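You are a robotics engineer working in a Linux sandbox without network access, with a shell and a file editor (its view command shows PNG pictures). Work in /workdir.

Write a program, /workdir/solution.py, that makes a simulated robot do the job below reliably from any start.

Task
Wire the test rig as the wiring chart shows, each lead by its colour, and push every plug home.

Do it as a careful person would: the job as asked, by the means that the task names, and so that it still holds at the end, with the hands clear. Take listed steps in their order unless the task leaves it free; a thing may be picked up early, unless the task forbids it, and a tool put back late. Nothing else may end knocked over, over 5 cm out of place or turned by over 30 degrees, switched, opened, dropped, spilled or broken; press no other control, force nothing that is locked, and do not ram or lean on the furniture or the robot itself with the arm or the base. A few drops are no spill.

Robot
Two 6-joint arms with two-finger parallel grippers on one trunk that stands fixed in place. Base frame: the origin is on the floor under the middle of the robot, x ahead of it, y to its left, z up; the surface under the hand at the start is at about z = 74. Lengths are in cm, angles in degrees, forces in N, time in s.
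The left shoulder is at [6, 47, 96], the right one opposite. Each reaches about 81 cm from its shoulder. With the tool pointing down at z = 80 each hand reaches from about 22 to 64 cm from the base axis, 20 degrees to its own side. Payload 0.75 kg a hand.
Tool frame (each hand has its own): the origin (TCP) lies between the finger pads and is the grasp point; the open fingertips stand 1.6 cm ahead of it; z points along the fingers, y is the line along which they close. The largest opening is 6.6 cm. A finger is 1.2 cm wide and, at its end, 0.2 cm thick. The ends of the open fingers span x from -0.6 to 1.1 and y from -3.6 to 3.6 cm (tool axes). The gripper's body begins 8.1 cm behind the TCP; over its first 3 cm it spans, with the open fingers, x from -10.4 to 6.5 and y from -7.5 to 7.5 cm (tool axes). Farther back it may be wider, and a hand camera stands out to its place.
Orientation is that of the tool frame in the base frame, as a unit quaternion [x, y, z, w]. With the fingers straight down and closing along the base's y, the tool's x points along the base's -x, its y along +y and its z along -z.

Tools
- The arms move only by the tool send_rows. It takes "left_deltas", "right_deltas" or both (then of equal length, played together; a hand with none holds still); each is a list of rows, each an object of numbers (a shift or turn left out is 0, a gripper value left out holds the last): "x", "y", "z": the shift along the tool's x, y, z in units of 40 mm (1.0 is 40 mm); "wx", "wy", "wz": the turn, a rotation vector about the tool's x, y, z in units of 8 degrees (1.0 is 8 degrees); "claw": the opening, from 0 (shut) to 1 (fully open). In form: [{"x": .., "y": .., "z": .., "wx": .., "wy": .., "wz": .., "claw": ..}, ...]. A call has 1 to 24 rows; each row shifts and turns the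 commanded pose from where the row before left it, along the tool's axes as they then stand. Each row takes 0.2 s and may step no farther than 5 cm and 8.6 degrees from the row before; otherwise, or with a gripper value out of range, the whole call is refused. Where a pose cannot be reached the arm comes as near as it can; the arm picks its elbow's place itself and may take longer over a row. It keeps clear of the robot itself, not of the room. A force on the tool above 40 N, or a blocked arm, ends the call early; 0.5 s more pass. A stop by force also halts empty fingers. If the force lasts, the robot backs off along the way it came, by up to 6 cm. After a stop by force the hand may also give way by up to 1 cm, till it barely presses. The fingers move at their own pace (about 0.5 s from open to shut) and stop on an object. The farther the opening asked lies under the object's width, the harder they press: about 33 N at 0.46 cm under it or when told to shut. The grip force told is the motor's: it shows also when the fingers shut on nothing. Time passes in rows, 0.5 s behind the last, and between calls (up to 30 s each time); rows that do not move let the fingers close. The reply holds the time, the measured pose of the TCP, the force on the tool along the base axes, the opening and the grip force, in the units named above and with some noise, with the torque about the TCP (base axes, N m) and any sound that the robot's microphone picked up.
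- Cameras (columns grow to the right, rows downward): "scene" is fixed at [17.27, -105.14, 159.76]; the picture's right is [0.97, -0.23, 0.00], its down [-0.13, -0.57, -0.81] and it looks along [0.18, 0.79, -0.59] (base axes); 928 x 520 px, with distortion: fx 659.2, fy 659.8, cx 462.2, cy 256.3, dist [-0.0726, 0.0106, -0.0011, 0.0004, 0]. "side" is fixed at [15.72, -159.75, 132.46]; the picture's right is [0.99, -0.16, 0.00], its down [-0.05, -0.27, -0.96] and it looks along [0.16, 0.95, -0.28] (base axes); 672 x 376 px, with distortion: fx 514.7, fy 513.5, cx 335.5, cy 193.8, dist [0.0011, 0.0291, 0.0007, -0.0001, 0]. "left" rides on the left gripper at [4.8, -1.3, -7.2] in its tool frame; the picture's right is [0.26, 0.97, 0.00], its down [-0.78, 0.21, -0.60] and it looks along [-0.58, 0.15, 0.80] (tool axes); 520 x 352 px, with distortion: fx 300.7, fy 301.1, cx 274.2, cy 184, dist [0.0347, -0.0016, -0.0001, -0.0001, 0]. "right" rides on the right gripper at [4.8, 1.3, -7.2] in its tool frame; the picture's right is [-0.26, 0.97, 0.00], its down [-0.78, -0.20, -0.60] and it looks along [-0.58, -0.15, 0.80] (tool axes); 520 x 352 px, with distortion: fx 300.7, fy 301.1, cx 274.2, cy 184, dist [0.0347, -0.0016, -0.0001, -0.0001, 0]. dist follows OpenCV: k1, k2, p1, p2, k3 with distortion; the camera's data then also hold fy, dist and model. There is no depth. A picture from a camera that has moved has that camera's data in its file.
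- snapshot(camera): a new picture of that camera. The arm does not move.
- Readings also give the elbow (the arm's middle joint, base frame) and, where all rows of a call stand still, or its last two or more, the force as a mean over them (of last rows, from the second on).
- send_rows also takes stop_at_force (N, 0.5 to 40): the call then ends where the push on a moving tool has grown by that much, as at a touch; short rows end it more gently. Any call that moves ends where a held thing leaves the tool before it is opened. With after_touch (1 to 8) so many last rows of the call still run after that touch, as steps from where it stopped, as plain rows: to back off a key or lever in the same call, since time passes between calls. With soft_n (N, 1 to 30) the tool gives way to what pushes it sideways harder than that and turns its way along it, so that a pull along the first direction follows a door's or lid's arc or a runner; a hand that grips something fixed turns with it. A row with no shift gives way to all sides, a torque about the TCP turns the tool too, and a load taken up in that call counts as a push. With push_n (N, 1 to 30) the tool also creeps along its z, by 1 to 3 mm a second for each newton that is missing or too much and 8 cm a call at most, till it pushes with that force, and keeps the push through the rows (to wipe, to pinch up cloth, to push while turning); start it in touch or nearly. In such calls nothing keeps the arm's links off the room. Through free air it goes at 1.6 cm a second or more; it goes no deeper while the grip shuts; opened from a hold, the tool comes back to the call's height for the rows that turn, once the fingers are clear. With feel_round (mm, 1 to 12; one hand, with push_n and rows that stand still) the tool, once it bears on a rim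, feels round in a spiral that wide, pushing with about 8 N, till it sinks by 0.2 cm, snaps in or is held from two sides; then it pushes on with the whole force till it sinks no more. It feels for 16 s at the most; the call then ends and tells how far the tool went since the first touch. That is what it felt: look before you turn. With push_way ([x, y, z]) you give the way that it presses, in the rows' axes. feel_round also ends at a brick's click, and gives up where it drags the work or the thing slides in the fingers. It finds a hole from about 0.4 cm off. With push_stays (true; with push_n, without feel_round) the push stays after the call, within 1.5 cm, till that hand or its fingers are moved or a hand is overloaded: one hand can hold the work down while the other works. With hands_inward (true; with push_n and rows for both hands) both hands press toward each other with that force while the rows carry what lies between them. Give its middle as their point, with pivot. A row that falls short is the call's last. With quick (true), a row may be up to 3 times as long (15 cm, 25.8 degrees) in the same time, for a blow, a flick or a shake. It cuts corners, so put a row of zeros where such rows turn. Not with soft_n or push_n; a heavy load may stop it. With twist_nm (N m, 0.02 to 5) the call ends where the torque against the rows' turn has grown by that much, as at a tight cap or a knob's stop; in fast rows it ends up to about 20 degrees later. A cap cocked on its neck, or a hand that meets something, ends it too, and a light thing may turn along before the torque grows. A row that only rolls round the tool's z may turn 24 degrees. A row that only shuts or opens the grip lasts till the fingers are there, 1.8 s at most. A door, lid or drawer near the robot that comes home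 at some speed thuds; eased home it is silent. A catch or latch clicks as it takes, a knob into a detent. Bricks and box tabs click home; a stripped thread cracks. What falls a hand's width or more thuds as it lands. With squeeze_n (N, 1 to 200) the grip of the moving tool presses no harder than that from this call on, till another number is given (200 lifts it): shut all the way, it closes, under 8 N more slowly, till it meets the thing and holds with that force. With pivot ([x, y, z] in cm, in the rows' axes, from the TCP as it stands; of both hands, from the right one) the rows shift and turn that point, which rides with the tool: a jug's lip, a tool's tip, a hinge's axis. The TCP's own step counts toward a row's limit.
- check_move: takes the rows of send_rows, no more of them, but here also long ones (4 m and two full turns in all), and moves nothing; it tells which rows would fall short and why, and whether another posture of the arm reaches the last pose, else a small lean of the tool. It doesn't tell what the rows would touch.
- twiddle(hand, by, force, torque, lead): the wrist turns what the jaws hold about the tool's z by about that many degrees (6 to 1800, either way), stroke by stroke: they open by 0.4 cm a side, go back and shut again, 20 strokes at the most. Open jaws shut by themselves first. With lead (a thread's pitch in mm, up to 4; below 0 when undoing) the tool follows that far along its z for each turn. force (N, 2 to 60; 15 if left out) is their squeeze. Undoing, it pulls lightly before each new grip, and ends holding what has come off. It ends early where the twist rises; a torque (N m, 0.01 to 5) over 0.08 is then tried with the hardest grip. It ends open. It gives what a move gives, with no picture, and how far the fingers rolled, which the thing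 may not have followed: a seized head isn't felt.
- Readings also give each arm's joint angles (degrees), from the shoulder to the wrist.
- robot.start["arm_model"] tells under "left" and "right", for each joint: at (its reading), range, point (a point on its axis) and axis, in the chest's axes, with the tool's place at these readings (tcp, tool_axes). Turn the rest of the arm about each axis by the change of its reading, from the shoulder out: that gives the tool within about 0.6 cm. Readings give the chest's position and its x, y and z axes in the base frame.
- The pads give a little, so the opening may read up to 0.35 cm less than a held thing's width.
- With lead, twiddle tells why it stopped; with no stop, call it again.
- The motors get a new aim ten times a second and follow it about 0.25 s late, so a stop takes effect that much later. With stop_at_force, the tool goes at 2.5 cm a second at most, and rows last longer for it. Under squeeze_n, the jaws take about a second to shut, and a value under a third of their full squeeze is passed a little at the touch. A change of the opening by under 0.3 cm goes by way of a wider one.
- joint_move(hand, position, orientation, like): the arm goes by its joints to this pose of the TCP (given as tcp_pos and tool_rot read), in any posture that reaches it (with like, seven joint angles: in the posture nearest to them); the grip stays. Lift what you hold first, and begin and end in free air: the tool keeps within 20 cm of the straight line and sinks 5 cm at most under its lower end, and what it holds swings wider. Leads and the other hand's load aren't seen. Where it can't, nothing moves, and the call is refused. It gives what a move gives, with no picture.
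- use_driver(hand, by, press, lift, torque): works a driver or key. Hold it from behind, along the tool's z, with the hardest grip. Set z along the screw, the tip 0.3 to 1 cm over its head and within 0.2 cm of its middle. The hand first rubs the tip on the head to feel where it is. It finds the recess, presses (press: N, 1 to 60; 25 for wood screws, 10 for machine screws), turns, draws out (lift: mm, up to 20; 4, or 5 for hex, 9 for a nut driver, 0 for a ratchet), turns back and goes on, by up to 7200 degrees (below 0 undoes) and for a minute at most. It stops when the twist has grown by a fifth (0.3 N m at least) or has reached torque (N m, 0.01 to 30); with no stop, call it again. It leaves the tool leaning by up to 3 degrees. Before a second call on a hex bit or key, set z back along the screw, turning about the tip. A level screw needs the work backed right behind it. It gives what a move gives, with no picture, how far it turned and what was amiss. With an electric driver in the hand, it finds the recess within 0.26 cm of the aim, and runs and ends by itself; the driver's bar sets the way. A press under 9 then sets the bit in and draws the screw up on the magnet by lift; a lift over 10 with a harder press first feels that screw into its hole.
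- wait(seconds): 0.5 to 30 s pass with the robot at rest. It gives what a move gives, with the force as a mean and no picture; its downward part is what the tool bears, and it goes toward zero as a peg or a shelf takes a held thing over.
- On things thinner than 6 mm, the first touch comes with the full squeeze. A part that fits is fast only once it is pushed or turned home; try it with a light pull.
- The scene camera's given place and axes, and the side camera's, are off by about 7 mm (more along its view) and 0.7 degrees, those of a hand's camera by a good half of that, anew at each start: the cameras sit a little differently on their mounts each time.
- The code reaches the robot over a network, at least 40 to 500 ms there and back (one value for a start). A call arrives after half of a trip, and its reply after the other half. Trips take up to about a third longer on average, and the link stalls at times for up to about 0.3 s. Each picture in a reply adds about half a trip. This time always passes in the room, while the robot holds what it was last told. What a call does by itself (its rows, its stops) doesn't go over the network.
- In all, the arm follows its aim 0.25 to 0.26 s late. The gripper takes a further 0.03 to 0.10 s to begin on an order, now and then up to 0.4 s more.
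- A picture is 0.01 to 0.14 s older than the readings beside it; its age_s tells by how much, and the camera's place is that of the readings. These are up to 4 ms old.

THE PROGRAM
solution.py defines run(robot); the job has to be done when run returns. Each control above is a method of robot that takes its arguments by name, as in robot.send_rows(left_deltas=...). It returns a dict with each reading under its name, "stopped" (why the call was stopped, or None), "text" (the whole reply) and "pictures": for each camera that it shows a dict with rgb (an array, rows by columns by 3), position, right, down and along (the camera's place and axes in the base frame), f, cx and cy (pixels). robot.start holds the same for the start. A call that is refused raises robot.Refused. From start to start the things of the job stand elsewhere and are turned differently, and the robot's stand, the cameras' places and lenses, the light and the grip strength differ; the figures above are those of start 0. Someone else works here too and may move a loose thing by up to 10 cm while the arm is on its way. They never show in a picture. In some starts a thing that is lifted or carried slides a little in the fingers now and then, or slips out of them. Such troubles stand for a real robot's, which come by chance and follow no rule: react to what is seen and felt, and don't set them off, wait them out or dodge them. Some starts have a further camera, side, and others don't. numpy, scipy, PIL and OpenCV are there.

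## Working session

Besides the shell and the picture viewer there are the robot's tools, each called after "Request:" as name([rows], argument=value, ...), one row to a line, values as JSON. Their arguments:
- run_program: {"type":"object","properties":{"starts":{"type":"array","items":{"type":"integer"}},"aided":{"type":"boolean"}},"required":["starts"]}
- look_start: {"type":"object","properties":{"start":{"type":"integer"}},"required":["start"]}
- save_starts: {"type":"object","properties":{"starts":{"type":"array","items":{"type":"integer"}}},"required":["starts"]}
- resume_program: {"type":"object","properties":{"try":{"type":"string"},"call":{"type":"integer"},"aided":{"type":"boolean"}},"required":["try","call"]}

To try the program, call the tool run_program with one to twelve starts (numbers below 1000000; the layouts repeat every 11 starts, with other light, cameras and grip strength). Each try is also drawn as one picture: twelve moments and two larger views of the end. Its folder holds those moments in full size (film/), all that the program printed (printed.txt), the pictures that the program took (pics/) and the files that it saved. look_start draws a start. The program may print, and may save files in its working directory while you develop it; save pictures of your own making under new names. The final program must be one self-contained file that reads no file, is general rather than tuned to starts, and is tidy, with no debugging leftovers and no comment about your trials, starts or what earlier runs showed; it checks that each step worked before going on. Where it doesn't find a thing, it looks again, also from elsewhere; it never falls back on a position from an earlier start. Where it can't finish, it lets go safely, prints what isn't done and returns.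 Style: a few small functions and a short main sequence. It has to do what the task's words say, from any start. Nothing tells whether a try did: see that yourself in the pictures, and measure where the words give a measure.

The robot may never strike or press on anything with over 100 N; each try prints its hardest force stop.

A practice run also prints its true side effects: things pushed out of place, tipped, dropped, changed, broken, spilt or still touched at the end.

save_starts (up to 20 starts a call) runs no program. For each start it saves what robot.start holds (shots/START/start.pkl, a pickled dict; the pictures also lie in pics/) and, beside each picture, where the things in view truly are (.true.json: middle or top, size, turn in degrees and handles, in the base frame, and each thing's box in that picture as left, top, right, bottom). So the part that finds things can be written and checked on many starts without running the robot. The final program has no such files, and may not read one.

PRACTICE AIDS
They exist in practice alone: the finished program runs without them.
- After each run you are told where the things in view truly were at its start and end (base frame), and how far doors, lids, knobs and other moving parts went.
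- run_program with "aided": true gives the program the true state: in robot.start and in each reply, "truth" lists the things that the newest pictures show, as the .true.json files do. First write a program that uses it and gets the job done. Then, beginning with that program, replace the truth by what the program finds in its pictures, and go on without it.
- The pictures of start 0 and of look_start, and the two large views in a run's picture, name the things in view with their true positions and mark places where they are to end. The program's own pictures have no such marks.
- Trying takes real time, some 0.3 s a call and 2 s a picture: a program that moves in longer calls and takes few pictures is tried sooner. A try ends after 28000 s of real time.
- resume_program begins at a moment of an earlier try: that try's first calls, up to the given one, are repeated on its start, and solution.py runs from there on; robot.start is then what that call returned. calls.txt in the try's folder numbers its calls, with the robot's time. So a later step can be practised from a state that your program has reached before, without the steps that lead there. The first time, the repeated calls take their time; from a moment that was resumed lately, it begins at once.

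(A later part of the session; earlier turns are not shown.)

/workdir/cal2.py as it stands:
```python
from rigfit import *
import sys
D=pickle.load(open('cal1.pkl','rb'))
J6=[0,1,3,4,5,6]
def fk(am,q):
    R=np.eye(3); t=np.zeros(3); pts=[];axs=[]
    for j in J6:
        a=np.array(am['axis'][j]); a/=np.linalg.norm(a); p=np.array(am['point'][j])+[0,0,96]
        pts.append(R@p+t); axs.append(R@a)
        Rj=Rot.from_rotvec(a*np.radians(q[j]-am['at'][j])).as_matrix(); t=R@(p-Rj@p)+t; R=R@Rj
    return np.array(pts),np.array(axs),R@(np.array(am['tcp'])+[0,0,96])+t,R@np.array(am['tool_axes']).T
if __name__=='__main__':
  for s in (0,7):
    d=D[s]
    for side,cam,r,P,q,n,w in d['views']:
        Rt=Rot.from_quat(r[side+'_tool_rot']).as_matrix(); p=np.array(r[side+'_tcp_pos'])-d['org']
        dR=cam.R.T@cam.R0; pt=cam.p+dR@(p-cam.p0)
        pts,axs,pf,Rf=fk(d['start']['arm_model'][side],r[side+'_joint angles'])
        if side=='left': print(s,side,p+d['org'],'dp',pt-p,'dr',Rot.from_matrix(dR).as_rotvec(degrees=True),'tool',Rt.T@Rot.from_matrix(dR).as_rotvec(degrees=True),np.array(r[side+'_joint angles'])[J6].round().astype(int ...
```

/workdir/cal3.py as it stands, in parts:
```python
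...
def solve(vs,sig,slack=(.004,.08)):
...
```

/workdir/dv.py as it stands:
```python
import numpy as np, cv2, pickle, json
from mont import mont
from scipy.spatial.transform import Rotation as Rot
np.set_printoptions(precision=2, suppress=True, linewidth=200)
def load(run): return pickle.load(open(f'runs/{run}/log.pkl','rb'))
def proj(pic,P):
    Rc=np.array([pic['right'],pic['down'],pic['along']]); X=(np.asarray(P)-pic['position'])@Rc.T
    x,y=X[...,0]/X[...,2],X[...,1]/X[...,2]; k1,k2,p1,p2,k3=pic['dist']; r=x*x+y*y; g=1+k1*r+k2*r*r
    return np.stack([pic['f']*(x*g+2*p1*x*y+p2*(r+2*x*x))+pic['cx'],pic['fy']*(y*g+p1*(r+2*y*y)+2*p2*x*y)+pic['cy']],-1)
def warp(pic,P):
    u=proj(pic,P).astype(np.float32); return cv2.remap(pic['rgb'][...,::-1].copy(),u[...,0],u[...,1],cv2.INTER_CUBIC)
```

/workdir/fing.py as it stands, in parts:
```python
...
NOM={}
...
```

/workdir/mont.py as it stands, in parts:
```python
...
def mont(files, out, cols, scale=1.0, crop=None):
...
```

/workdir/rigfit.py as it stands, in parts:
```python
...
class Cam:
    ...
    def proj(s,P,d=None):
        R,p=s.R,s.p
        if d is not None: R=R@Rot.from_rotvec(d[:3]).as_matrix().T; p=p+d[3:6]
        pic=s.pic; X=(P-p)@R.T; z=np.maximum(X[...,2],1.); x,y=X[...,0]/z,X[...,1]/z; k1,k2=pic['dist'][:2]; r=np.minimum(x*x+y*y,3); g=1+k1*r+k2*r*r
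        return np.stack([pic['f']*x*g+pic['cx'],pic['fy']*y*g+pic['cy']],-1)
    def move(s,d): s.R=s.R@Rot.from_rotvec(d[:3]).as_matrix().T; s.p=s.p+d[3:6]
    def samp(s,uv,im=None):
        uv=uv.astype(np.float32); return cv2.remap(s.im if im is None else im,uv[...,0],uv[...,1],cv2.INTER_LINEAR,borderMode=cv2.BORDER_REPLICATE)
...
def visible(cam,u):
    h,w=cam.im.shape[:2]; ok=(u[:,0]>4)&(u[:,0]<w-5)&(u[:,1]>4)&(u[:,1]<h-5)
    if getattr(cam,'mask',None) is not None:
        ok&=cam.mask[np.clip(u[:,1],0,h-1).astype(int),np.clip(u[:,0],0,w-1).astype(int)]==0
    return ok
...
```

View /workdir/v/a.png

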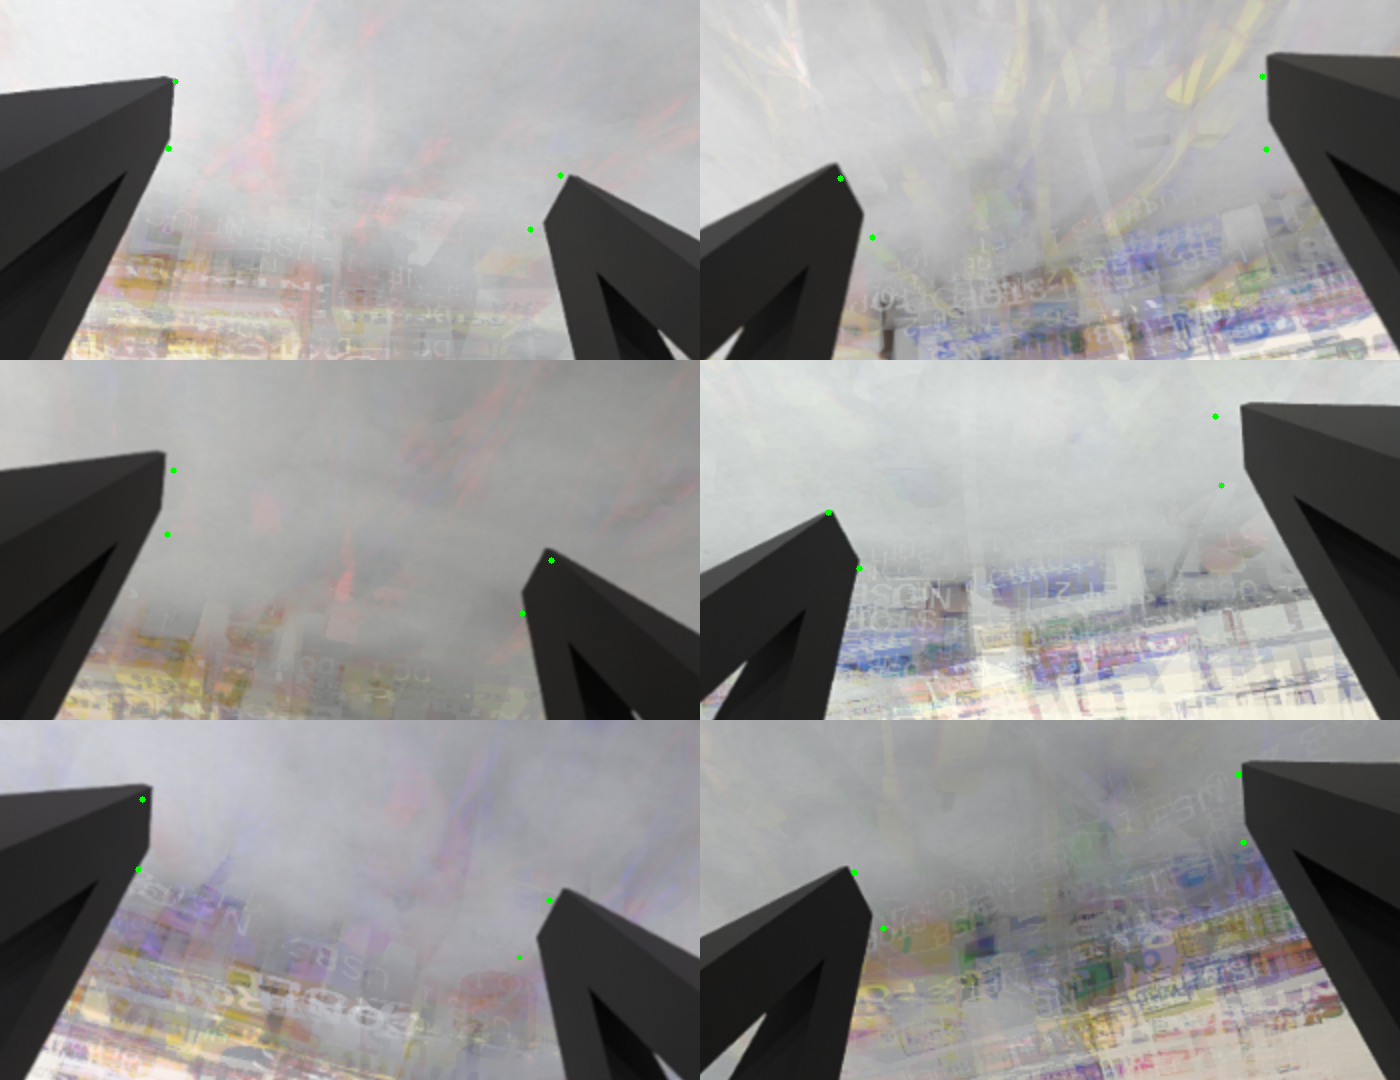

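```bash
cd /workdir; cat > fing2.py <<'E'
from fing import *
items=[]
for run,ss in (('003',range(11)),):
  for s in ss:
    L=load(f'{run}_start{s}')
    for side in ('left','right'):
        pics=[r['pictures'][side] for t,r in L if t[0]==side]
        items.append((side,dict(pics[0],rgb=np.percentile([p['rgb'] for p in pics],80,axis=0).astype(np.uint8))))
for s in range(11,20):
    d=pickle.load(open(f'shots/{s}/start.pkl','rb'))
    for side in ('left','right'): items.append((side,d['pictures'][side]))
fp=dict(zt=1.6,xa=.6,xb=-.6,kb=.2,ka=.3,ky=.25,th=.2)
def fmodel(p,w=6.61):
    P=[];T=[];O=[]
    for sy in (1,-1):
        for t in np.linspace(.15,.85,6): P.append((p['xa']+(p['xb']-p['xa'])*t,sy*w/2,p['zt'])); T.append((1,0,0)); O.append((0,-sy,0))
        for l in np.linspace(.3,3.5,10): P.append((p['xb']-p['kb']*l,sy*w/2,p['zt']-l)); T.append((-p['kb'],0,-1)); O.append((-1,0,0))
        for l in np.linspace(.2,2.2,10): P.append((p['xa']+p['ka']*l,sy*(w/2+p['th']+p['ky']*l),p['zt']-l)); T.append((p['ka'],sy*p['ky'],-1)); O.append((0,0,1))
    return np.array(P),np.array(T),np.array(O,float)
def meas(c,P,T,O,rng):
    u=c.proj(P); t=c.proj(P+.01*T)-u; n=np.c_[t[:,1],-t[:,0]]; n/=np.linalg.norm(n,axis=1,keepdims=True); n*=np.sign((n*(c.proj(P+.01*O)-u)).sum(1))[:,None]
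    ts=np.arange(-rng-1,rng+1.01,.5); pr=np.log(c.samp(u[:,None]+ts[None,:,None]*n[:,None]).mean(2)+60); r=pr[:,2:]-pr[:,:-2]; ts=ts[1:-1]
    j=r[:,1:-1].argmax(1)+1; a=np.arange(len(j)); l,m,rr=r[a,j-1],r[a,j],r[a,j+1]; t=ts[j]+np.clip(.25*(l-rr)/np.minimum(l-2*m+rr,-1e-6),-.5,.5)
    return u+t[:,None]*n,n,(m>.05)&visible(c,u)
def mk(side,pic):
    c=Cam(pic); c.R,c.p=NOM[side][0].copy(),NOM[side][1].copy(); c.d=np.zeros(6); return c
cams=[mk(*i) for i in items]; keys=list(fp); PR=np.diag([1/.005**2]*3+[1/.25**2]*3)
for rng in (25,25,20,15,10,6,4,3,3,3):
    P,T,O=fmodel(fp); H=np.eye(len(keys))*1; g=np.zeros(len(keys)); dP=[fmodel({**fp,k:fp[k]+1e-3})[0] for k in keys]; rs=[]
    for c in cams:
        q,n,ok=meas(c,P,T,O,rng); f=lambda P,d=None:((c.proj(P,d)-q)*n).sum(1)
        for it in range(5):
            r=f(P); J=np.stack([(f(P,e*1e-4)-r)/1e-4 for e in np.eye(6)],1); w=ok/(1+(r/(rng/(1+it)))**2)**2/1.
            A=np.linalg.inv(J.T@(J*w[:,None])+PR); gp=J.T@(w*r)+PR@c.d
            if it<4: d=-A@gp; c.move(d); c.d+=d
        B=np.stack([(f(d)-r)/1e-3 for d in dP],1); JB=J.T@(B*w[:,None]); H+=B.T@(B*w[:,None])-JB.T@A@JB; g+=B.T@(w*r)-JB.T@A@gp; rs.append(np.median(abs(r)))
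    for k,d in zip(keys,-np.linalg.solve(H,g)): fp[k]+=d
    print(np.median(rs).round(2),{k:round(float(v),3) for k,v in fp.items()})
print(np.array(rs)); Dd=np.array([c.d for c in cams])*([57.3]*3+[1]*3); print(Dd.mean(0),Dd.std(0),abs(Dd).max(0)); print(Dd[[0,1,2,3,4,5,14,15,18,19]])
ims=[]
for c in cams[:2]:
    im=cv2.resize(c.pic['rgb'][...,::-1],None,fx=1.5,fy=1.5)
    for u in c.proj(fmodel(fp)[0]): cv2.circle(im,tuple((u*1.5).round().astype(int)),2,(0,255,0),-1)
    ims.append(im)
mont(ims,'v/a.png',2)
E
python3 fing2.py
```

```text
1.83 {'zt': 1.496, 'xa': 0.974, 'xb': -0.175, 'kb': 0.189, 'ka': 0.244, 'ky': 0.305, 'th': -0.125}
0.81 {'zt': 1.676, 'xa': 0.969, 'xb': -0.135, 'kb': 0.18, 'ka': 0.222, 'ky': 0.372, 'th': -0.302}
0.28 {'zt': 1.68, 'xa': 0.966, 'xb': -0.131, 'kb': 0.176, 'ka': 0.241, 'ky': 0.325, 'th': -0.287}
0.28 {'zt': 1.679, 'xa': 0.972, 'xb': -0.131, 'kb': 0.176, 'ka': 0.236, 'ky': 0.339, 'th': -0.307}
0.3 {'zt': 1.675, 'xa': 0.97, 'xb': -0.129, 'kb': 0.179, 'ka': 0.232, 'ky': 0.354, 'th': -0.304}
0.29 {'zt': 1.667, 'xa': 0.953, 'xb': -0.122, 'kb': 0.186, 'ka': 0.227, 'ky': 0.367, 'th': -0.237}
0.27 {'zt': 1.658, 'xa': 0.912, 'xb': -0.118, 'kb': 0.199, 'ka': 0.217, 'ky': 0.392, 'th': -0.094}
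0.21 {'zt': 1.656, 'xa': 0.857, 'xb': -0.124, 'kb': 0.208, 'ka': 0.216, 'ky': 0.395, 'th': 0.081}
0.18 {'zt': 1.657, 'xa': 0.84, 'xb': -0.131, 'kb': 0.212, 'ka': 0.209, 'ky': 0.409, 'th': 0.141}
0.19 {'zt': 1.656, 'xa': 0.831, 'xb': -0.133, 'kb': 0.214, 'ka': 0.208, 'ky': 0.411, 'th': 0.172}
[0.21 0.14 0.15 0.17 0.2  0.15 0.17 0.17 0.18 0.11 0.16 0.2  0.13 0.14 0.25 0.16 0.22 0.15 0.13 0.12 0.22 0.1  0.24 0.26 0.18 0.13 0.14 0.23 0.23 0.27 0.6  0.38 0.2  0.17 0.23 0.2  0.28 0.22 0.2
 0.19]
[-0.02 -0.01  0.01  0.   -0.01  0.  ] [0.15 0.09 0.2  0.33 0.21 0.41] [0.33 0.18 0.39 0.64 0.52 1.12]
[[ 0.03 -0.02  0.23  0.01 -0.3  -0.01]
 [-0.02  0.   -0.06 -0.44 -0.2   0.48]
 [ 0.19  0.09 -0.22  0.38 -0.14 -0.25]
 [-0.18 -0.13  0.14 -0.45 -0.    0.01]
 [ 0.17 -0.06 -0.13 -0.14 -0.16 -0.37]
 [-0.32 -0.04  0.19 -0.02  0.29  0.06]
 [ 0.1  -0.12  0.14 -0.15 -0.01  0.17]
 [-0.15 -0.15  0.2  -0.31 -0.09 -0.39]
 [ 0.11  0.07 -0.18  0.14 -0.02  0.  ]
 [-0.01  0.05  0.02  0.29  0.22 -0.21]]
```

View /workdir/v/a.png

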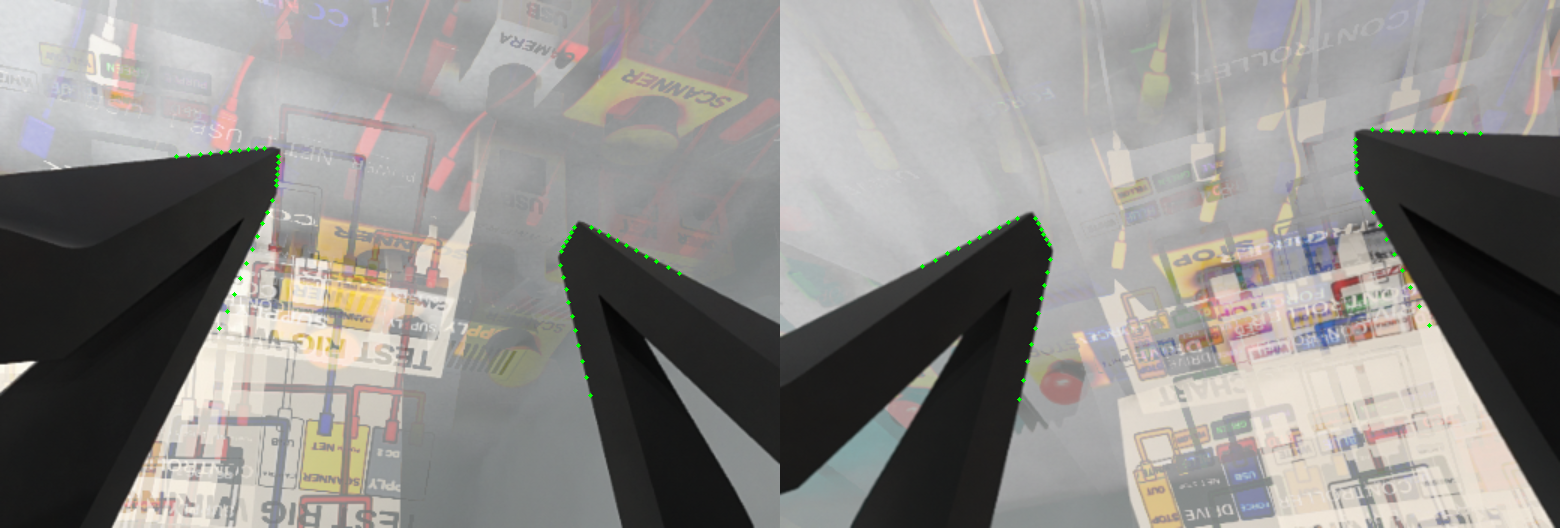

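```bash
cd /workdir; sed -i "s/ky=.25,th=.2)/ky=.4,th=.17,kyb=.05)/; s/xa=.6,xb=-.6/xa=.8,xb=-.2/; s/P.append((p\['xb'\]-p\['kb'\]\*l,sy\*w\/2,/P.append((p['xb']-p['kb']*l,sy*(w\/2+p['kyb']*l),/; s/for rng in (25,25,20,15,10,6,4,3,3,3)/for rng in (25,25,20,15,10,6,4,3,3,3,3,3)/" fing2.py; python3 fing2.py | tail -15
```

```text
0.11 {'zt': 1.652, 'xa': 0.8, 'xb': -0.152, 'kb': 0.352, 'ka': 0.204, 'ky': 0.422, 'th': 0.277, 'kyb': 0.094}
0.11 {'zt': 1.652, 'xa': 0.8, 'xb': -0.153, 'kb': 0.352, 'ka': 0.204, 'ky': 0.422, 'th': 0.276, 'kyb': 0.094}
[0.09 0.08 0.06 0.13 0.11 0.12 0.11 0.11 0.12 0.14 0.1  0.12 0.1  0.14 0.15 0.09 0.11 0.11 0.08 0.12 0.1  0.09 0.11 0.21 0.09 0.09 0.14 0.19 0.12 0.08 0.41 0.2  0.08 0.17 0.12 0.13 0.1  0.2  0.19
 0.11]
[-0.01  0.    0.01  0.   -0.01 -0.  ] [0.11 0.08 0.17 0.34 0.22 0.41] [0.22 0.16 0.39 0.66 0.54 1.16]
[[-0.17  0.01  0.32  0.   -0.33 -0.01]
 [ 0.13  0.04 -0.09 -0.45 -0.17  0.47]
 [ 0.11  0.05 -0.14  0.4  -0.15 -0.26]
 [ 0.03 -0.13  0.12 -0.46  0.04  0.  ]
 [ 0.02 -0.03 -0.08 -0.14 -0.19 -0.38]
 [-0.18  0.    0.15 -0.03  0.32  0.05]
 [ 0.04 -0.09  0.2  -0.15 -0.02  0.17]
 [-0.07 -0.13  0.17 -0.32 -0.07 -0.4 ]
 [ 0.05  0.06 -0.09  0.14 -0.02  0.  ]
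 [ 0.03  0.09 -0.11  0.28  0.21 -0.2 ]]
```

```bash
cd /workdir
cat > pl1.py <<'E'
from rigfit import *
par,x,views=pickle.load(open('cal4.pkl','rb'))
ims=[];S=60
# start 0 plugs in the rig frame
o=np.array([54.3+.63,2.35-.04,74])
for name,c0,yaw,h in (('red',(48.2,36.5),1,1.3),('blue',(38.7,20.1),23,1.4),('purple',(49.4,.6),-21,1.2),('white',(46.5,-5.1),-10,1.2),('yellow',(48.2,-18.5),-30,1.1),('orange',(46.6,11.8),-11,1.3)):
    c=np.r_[c0,74]-o; best=[]
    for v in views:
        if v.s!=0: continue
        u=v.proj(c+[0,0,.6]); d=c-v.p
        if 40<u[0]<480 and 25<u[1]<130 and d@v.R[2]>0: best.append((np.linalg.norm(d)/(-d[2]/np.linalg.norm(d)),v,u))
    best.sort(key=lambda t:t[0])
    for _,v,u in best[:1]:
        ax=np.array([np.cos(np.radians(yaw)),np.sin(np.radians(yaw)),0]); lat=np.array([-ax[1],ax[0],0])
        a,b=np.meshgrid(np.arange(-5,5,1/S),np.arange(2.5,-2.5,-1/S)); P=c+a[...,None]*ax+b[...,None]*lat+[0,0,h/2]
        im=v.samp(v.proj(P),v.pic['rgb'][...,::-1].copy())
        for k in range(-5,5): cv2.line(im,((k+5)*S,0),((k+5)*S,15),(0,255,0))
        d=v.p-c; print(name,d@ax,d@lat,d[2]); ims.append(im)
mont(ims,'v/a.png',3)
E
python3 pl1.py
```

```text
red -17.972126051129184 -5.2761603918098805 14.00063652470559
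blue -8.390101917073752 3.685772323558603 12.999385817891605
purple -10.64225389562924 -7.032490039731168 15.028418434881587
white -11.129081819457761 4.5566038818849055 14.754612870235903
yellow -10.210104103448172 -7.942084100715215 15.735672252977993
orange -10.358379380597091 -2.434648533724575 18.675820619508222
```

View /workdir/v/a.png

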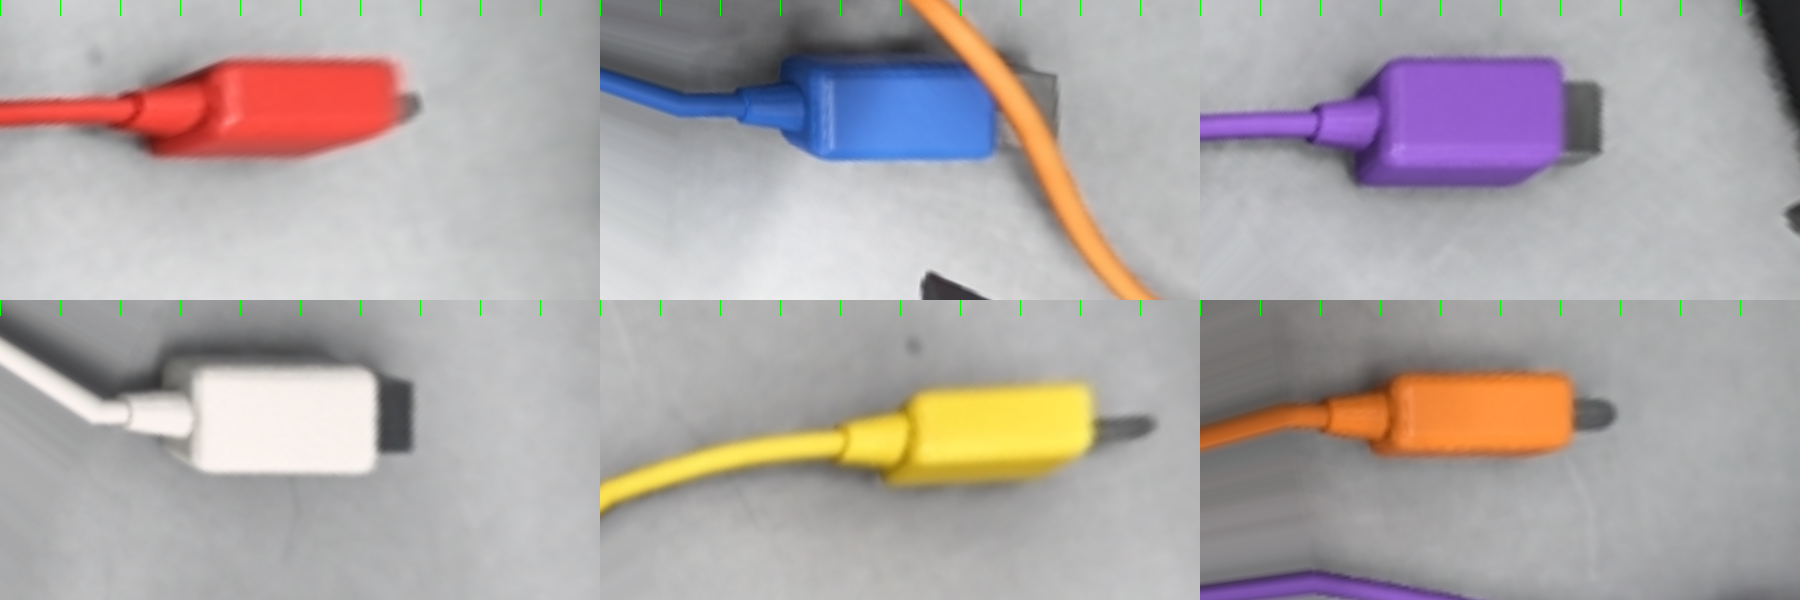

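```bash
cd /workdir; cat > fr.py <<'E'
from cal2 import *
def jac(am,q):
    pts,axs,p,R=fk(am,q); return np.r_[axs.T,np.cross(axs,p-pts).T],p,R
rows=[]
for s in (0,1,2,7,9):
  L=load(f'004_start{s}'); am=L[0][1]['arm_model']
  for side in ('left','right'):
    D_=[]
    for t,r in L[1:-1]:
        if t!=(side,'rig'): continue
        q=np.array(r[side+'_joint angles']); J,p,R=jac(am[side],q); cp,cR=r['cmd']; R=Rot.from_quat(r[side+'_tool_rot']).as_matrix()
        e=np.r_[Rot.from_matrix(cR@R.T).as_rotvec(),cp-r[side+'_tcp_pos']]; dq=np.degrees(np.linalg.solve(J,e))
        tau=J.T@np.r_[r[side+'_torque'],np.array(r[side+'_force'])/100]
        if side=='right' and len(D_)>=8: break
        D_.append(np.r_[dq,tau,q[J6]])
    D_=np.array(D_); rows.append(D_)
    if s in(0,) and side=='left': print(D_)
    print(s,side,'hi',np.percentile(D_[:,:6],85,axis=0),'lo',np.percentile(D_[:,:6],15,axis=0))
A=np.concatenate(rows)
for j in range(6):
    k=np.polyfit(A[:,6+j],A[:,j],1); print(j,k,np.median(abs(np.polyval(k,A[:,6+j])-A[:,j])))
E
python3 fr.py
```

```text
[[ -0.24   0.59   0.14  -0.89  -0.32   0.4    0.19  -0.97  -0.97  -0.02  -0.11  -0.09   6.    -2.5  138.4   13.5   23.8  -25.4 ]
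 [  0.01   0.61   0.34  -1.8   -0.2    1.76  -0.03  -0.68  -0.87  -0.01  -0.14   0.01  21.3    5.   144.1  -19.7    9.2   27.7 ]
 [  0.07  -0.13  -0.53  -0.01   0.52  -0.41  -0.57   0.61   0.48   0.06   0.16   0.07  33.7    4.8  137.6  -48.2   18.6   74.3 ]
 [  0.13  -0.42  -0.58   0.65   0.35  -0.52  -0.52   1.83   1.66   0.01   0.37  -0.03  39.9    1.2  135.   -29.9   20.1   47.  ]
 [  0.15   0.63  -0.4   -0.32   0.02   0.01  -0.12   0.59   2.44   0.17   1.04   0.02  43.1   14.   118.   -16.8   32.2   42.2 ]
 [  0.12   0.41  -0.47   0.14   0.36  -0.07  -0.8   -0.23   1.9    0.12   1.04   0.    48.5   18.6  106.4  -31.9   36.6   63.8 ]
 [ -0.03   0.32  -0.2   -0.13  -0.17   0.18  -0.05   1.06   3.24   0.19   1.74   0.    48.    29.2   86.   -10.3   51.8   36.7 ]
 [  0.06  -1.1    0.22   0.07  -0.22   0.17   0.65   0.44  -2.52  -0.06  -1.66   0.03  60.8   28.4   91.5  -22.8   46.4   58.3 ]
 [ -0.13  -0.12   0.43   0.48  -0.37   0.29  -0.97   1.93   3.62   0.13   2.61  -0.05  57.8   53.    49.2  -21.    70.    70.9 ]
 [  0.26  -1.42   0.44  -0.05  -0.23  -0.07   0.39   0.28  -2.71  -0.18  -1.89   0.07  59.6   39.2   75.5  -26.9   46.2   56.  ]
 [  0.01  -1.37   0.45   0.23  -0.34  -0.1    0.53   0.55  -2.48  -0.22  -1.72   0.03  55.3   36.8   81.6  -32.    45.3   65.9 ]
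 [  0.18  -1.04   0.31   0.32   0.03  -0.07   0.26   0.87  -2.17  -0.21  -1.76  -0.    59.8   30.1   95.4  -26.    53.    91.6 ]
 [ -0.03  -0.8    0.37  -0.05  -0.51  -0.17   0.08   1.48  -0.52  -0.1   -0.41  -0.05  52.2   22.3  118.7  -46.2   21.6   73.9 ]
 [ -0.1   -0.61  -0.37   0.32   0.16  -0.36  -0.25   1.8    0.68   0.01  -0.24  -0.    46.6   18.3  118.3  -20.6   34.7   62.3 ]
 [ -0.06  -0.3    0.32  -0.65  -0.19   0.5    0.34   0.66  -1.63  -0.13  -0.67   0.06  41.6   17.5  126.5  -54.7   24.9   93.5 ]
 [ -0.02  -0.52   0.34  -0.08   0.55   0.08   0.7    0.52  -1.74  -0.09  -1.23  -0.01  38.     5.4  137.   -39.2   25.9   79.4 ]
 [ -0.27  -0.4    0.16  -0.1    0.14  -0.38   0.43   0.14  -1.9   -0.1   -0.83   0.05  29.6   -1.8  144.7  -42.2   21.7   73.8 ]
 [ -0.15   0.51  -0.61  -0.62   0.48   0.36   0.5    0.43   2.03   0.17   0.75  -0.06  12.1    8.9  125.3  -15.4   30.7   40.3 ]]
0 left hi [0.14 0.55 0.4  0.32 0.41 0.38] lo [-0.14 -1.07 -0.5  -0.64 -0.33 -0.37]
0 right hi [0.14 0.65 0.52 0.17 0.17 0.7 ] lo [-0.17 -0.71 -0.55 -1.01 -0.31 -0.1 ]
1 left hi [ 0.05  0.45  0.64 -0.06  0.28  0.81] lo [-0.25 -1.13 -0.29 -1.25 -0.49 -0.09]
1 right hi [ 0.16  0.71  0.32 -0.07  0.43  1.33] lo [-0.   -0.44 -0.67 -1.51 -0.19 -0.09]
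2 left hi [-0.06  0.44  0.58 -0.41  0.09  1.31] lo [-0.26 -1.02 -0.33 -1.64 -0.5   0.21]
2 right hi [ 0.15  0.6   0.2  -0.09  0.17  0.57] lo [-0.14 -0.6  -0.37 -0.86 -0.53 -0.22]
7 left hi [ 0.12  0.41  0.62 -0.19  0.11  0.86] lo [-0.22 -1.09 -0.41 -1.36 -0.52 -0.08]
7 right hi [ 0.19  0.72  0.48 -0.14  0.22  0.77] lo [-0.08 -0.43 -0.57 -0.9  -0.71  0.12]
9 left hi [0.19 0.51 0.68 0.05 0.21 0.75] lo [-0.26 -1.26 -0.39 -1.05 -0.62 -0.22]
9 right hi [0.06 0.66 0.23 0.19 0.18 0.19] lo [-0.24 -0.56 -0.65 -0.5  -0.06 -0.29]
0 [-0.02 -0.04] 0.13104227666171947
1 [-0.39 -0.02] 0.5508849997091861
2 [-0.19  0.09] 0.1696364428472143
3 [-0.19 -0.59] 0.4871014929580252
4 [ 0.08 -0.09] 0.21537727196787687
5 [2.06 0.38] 0.3077153311196128
```

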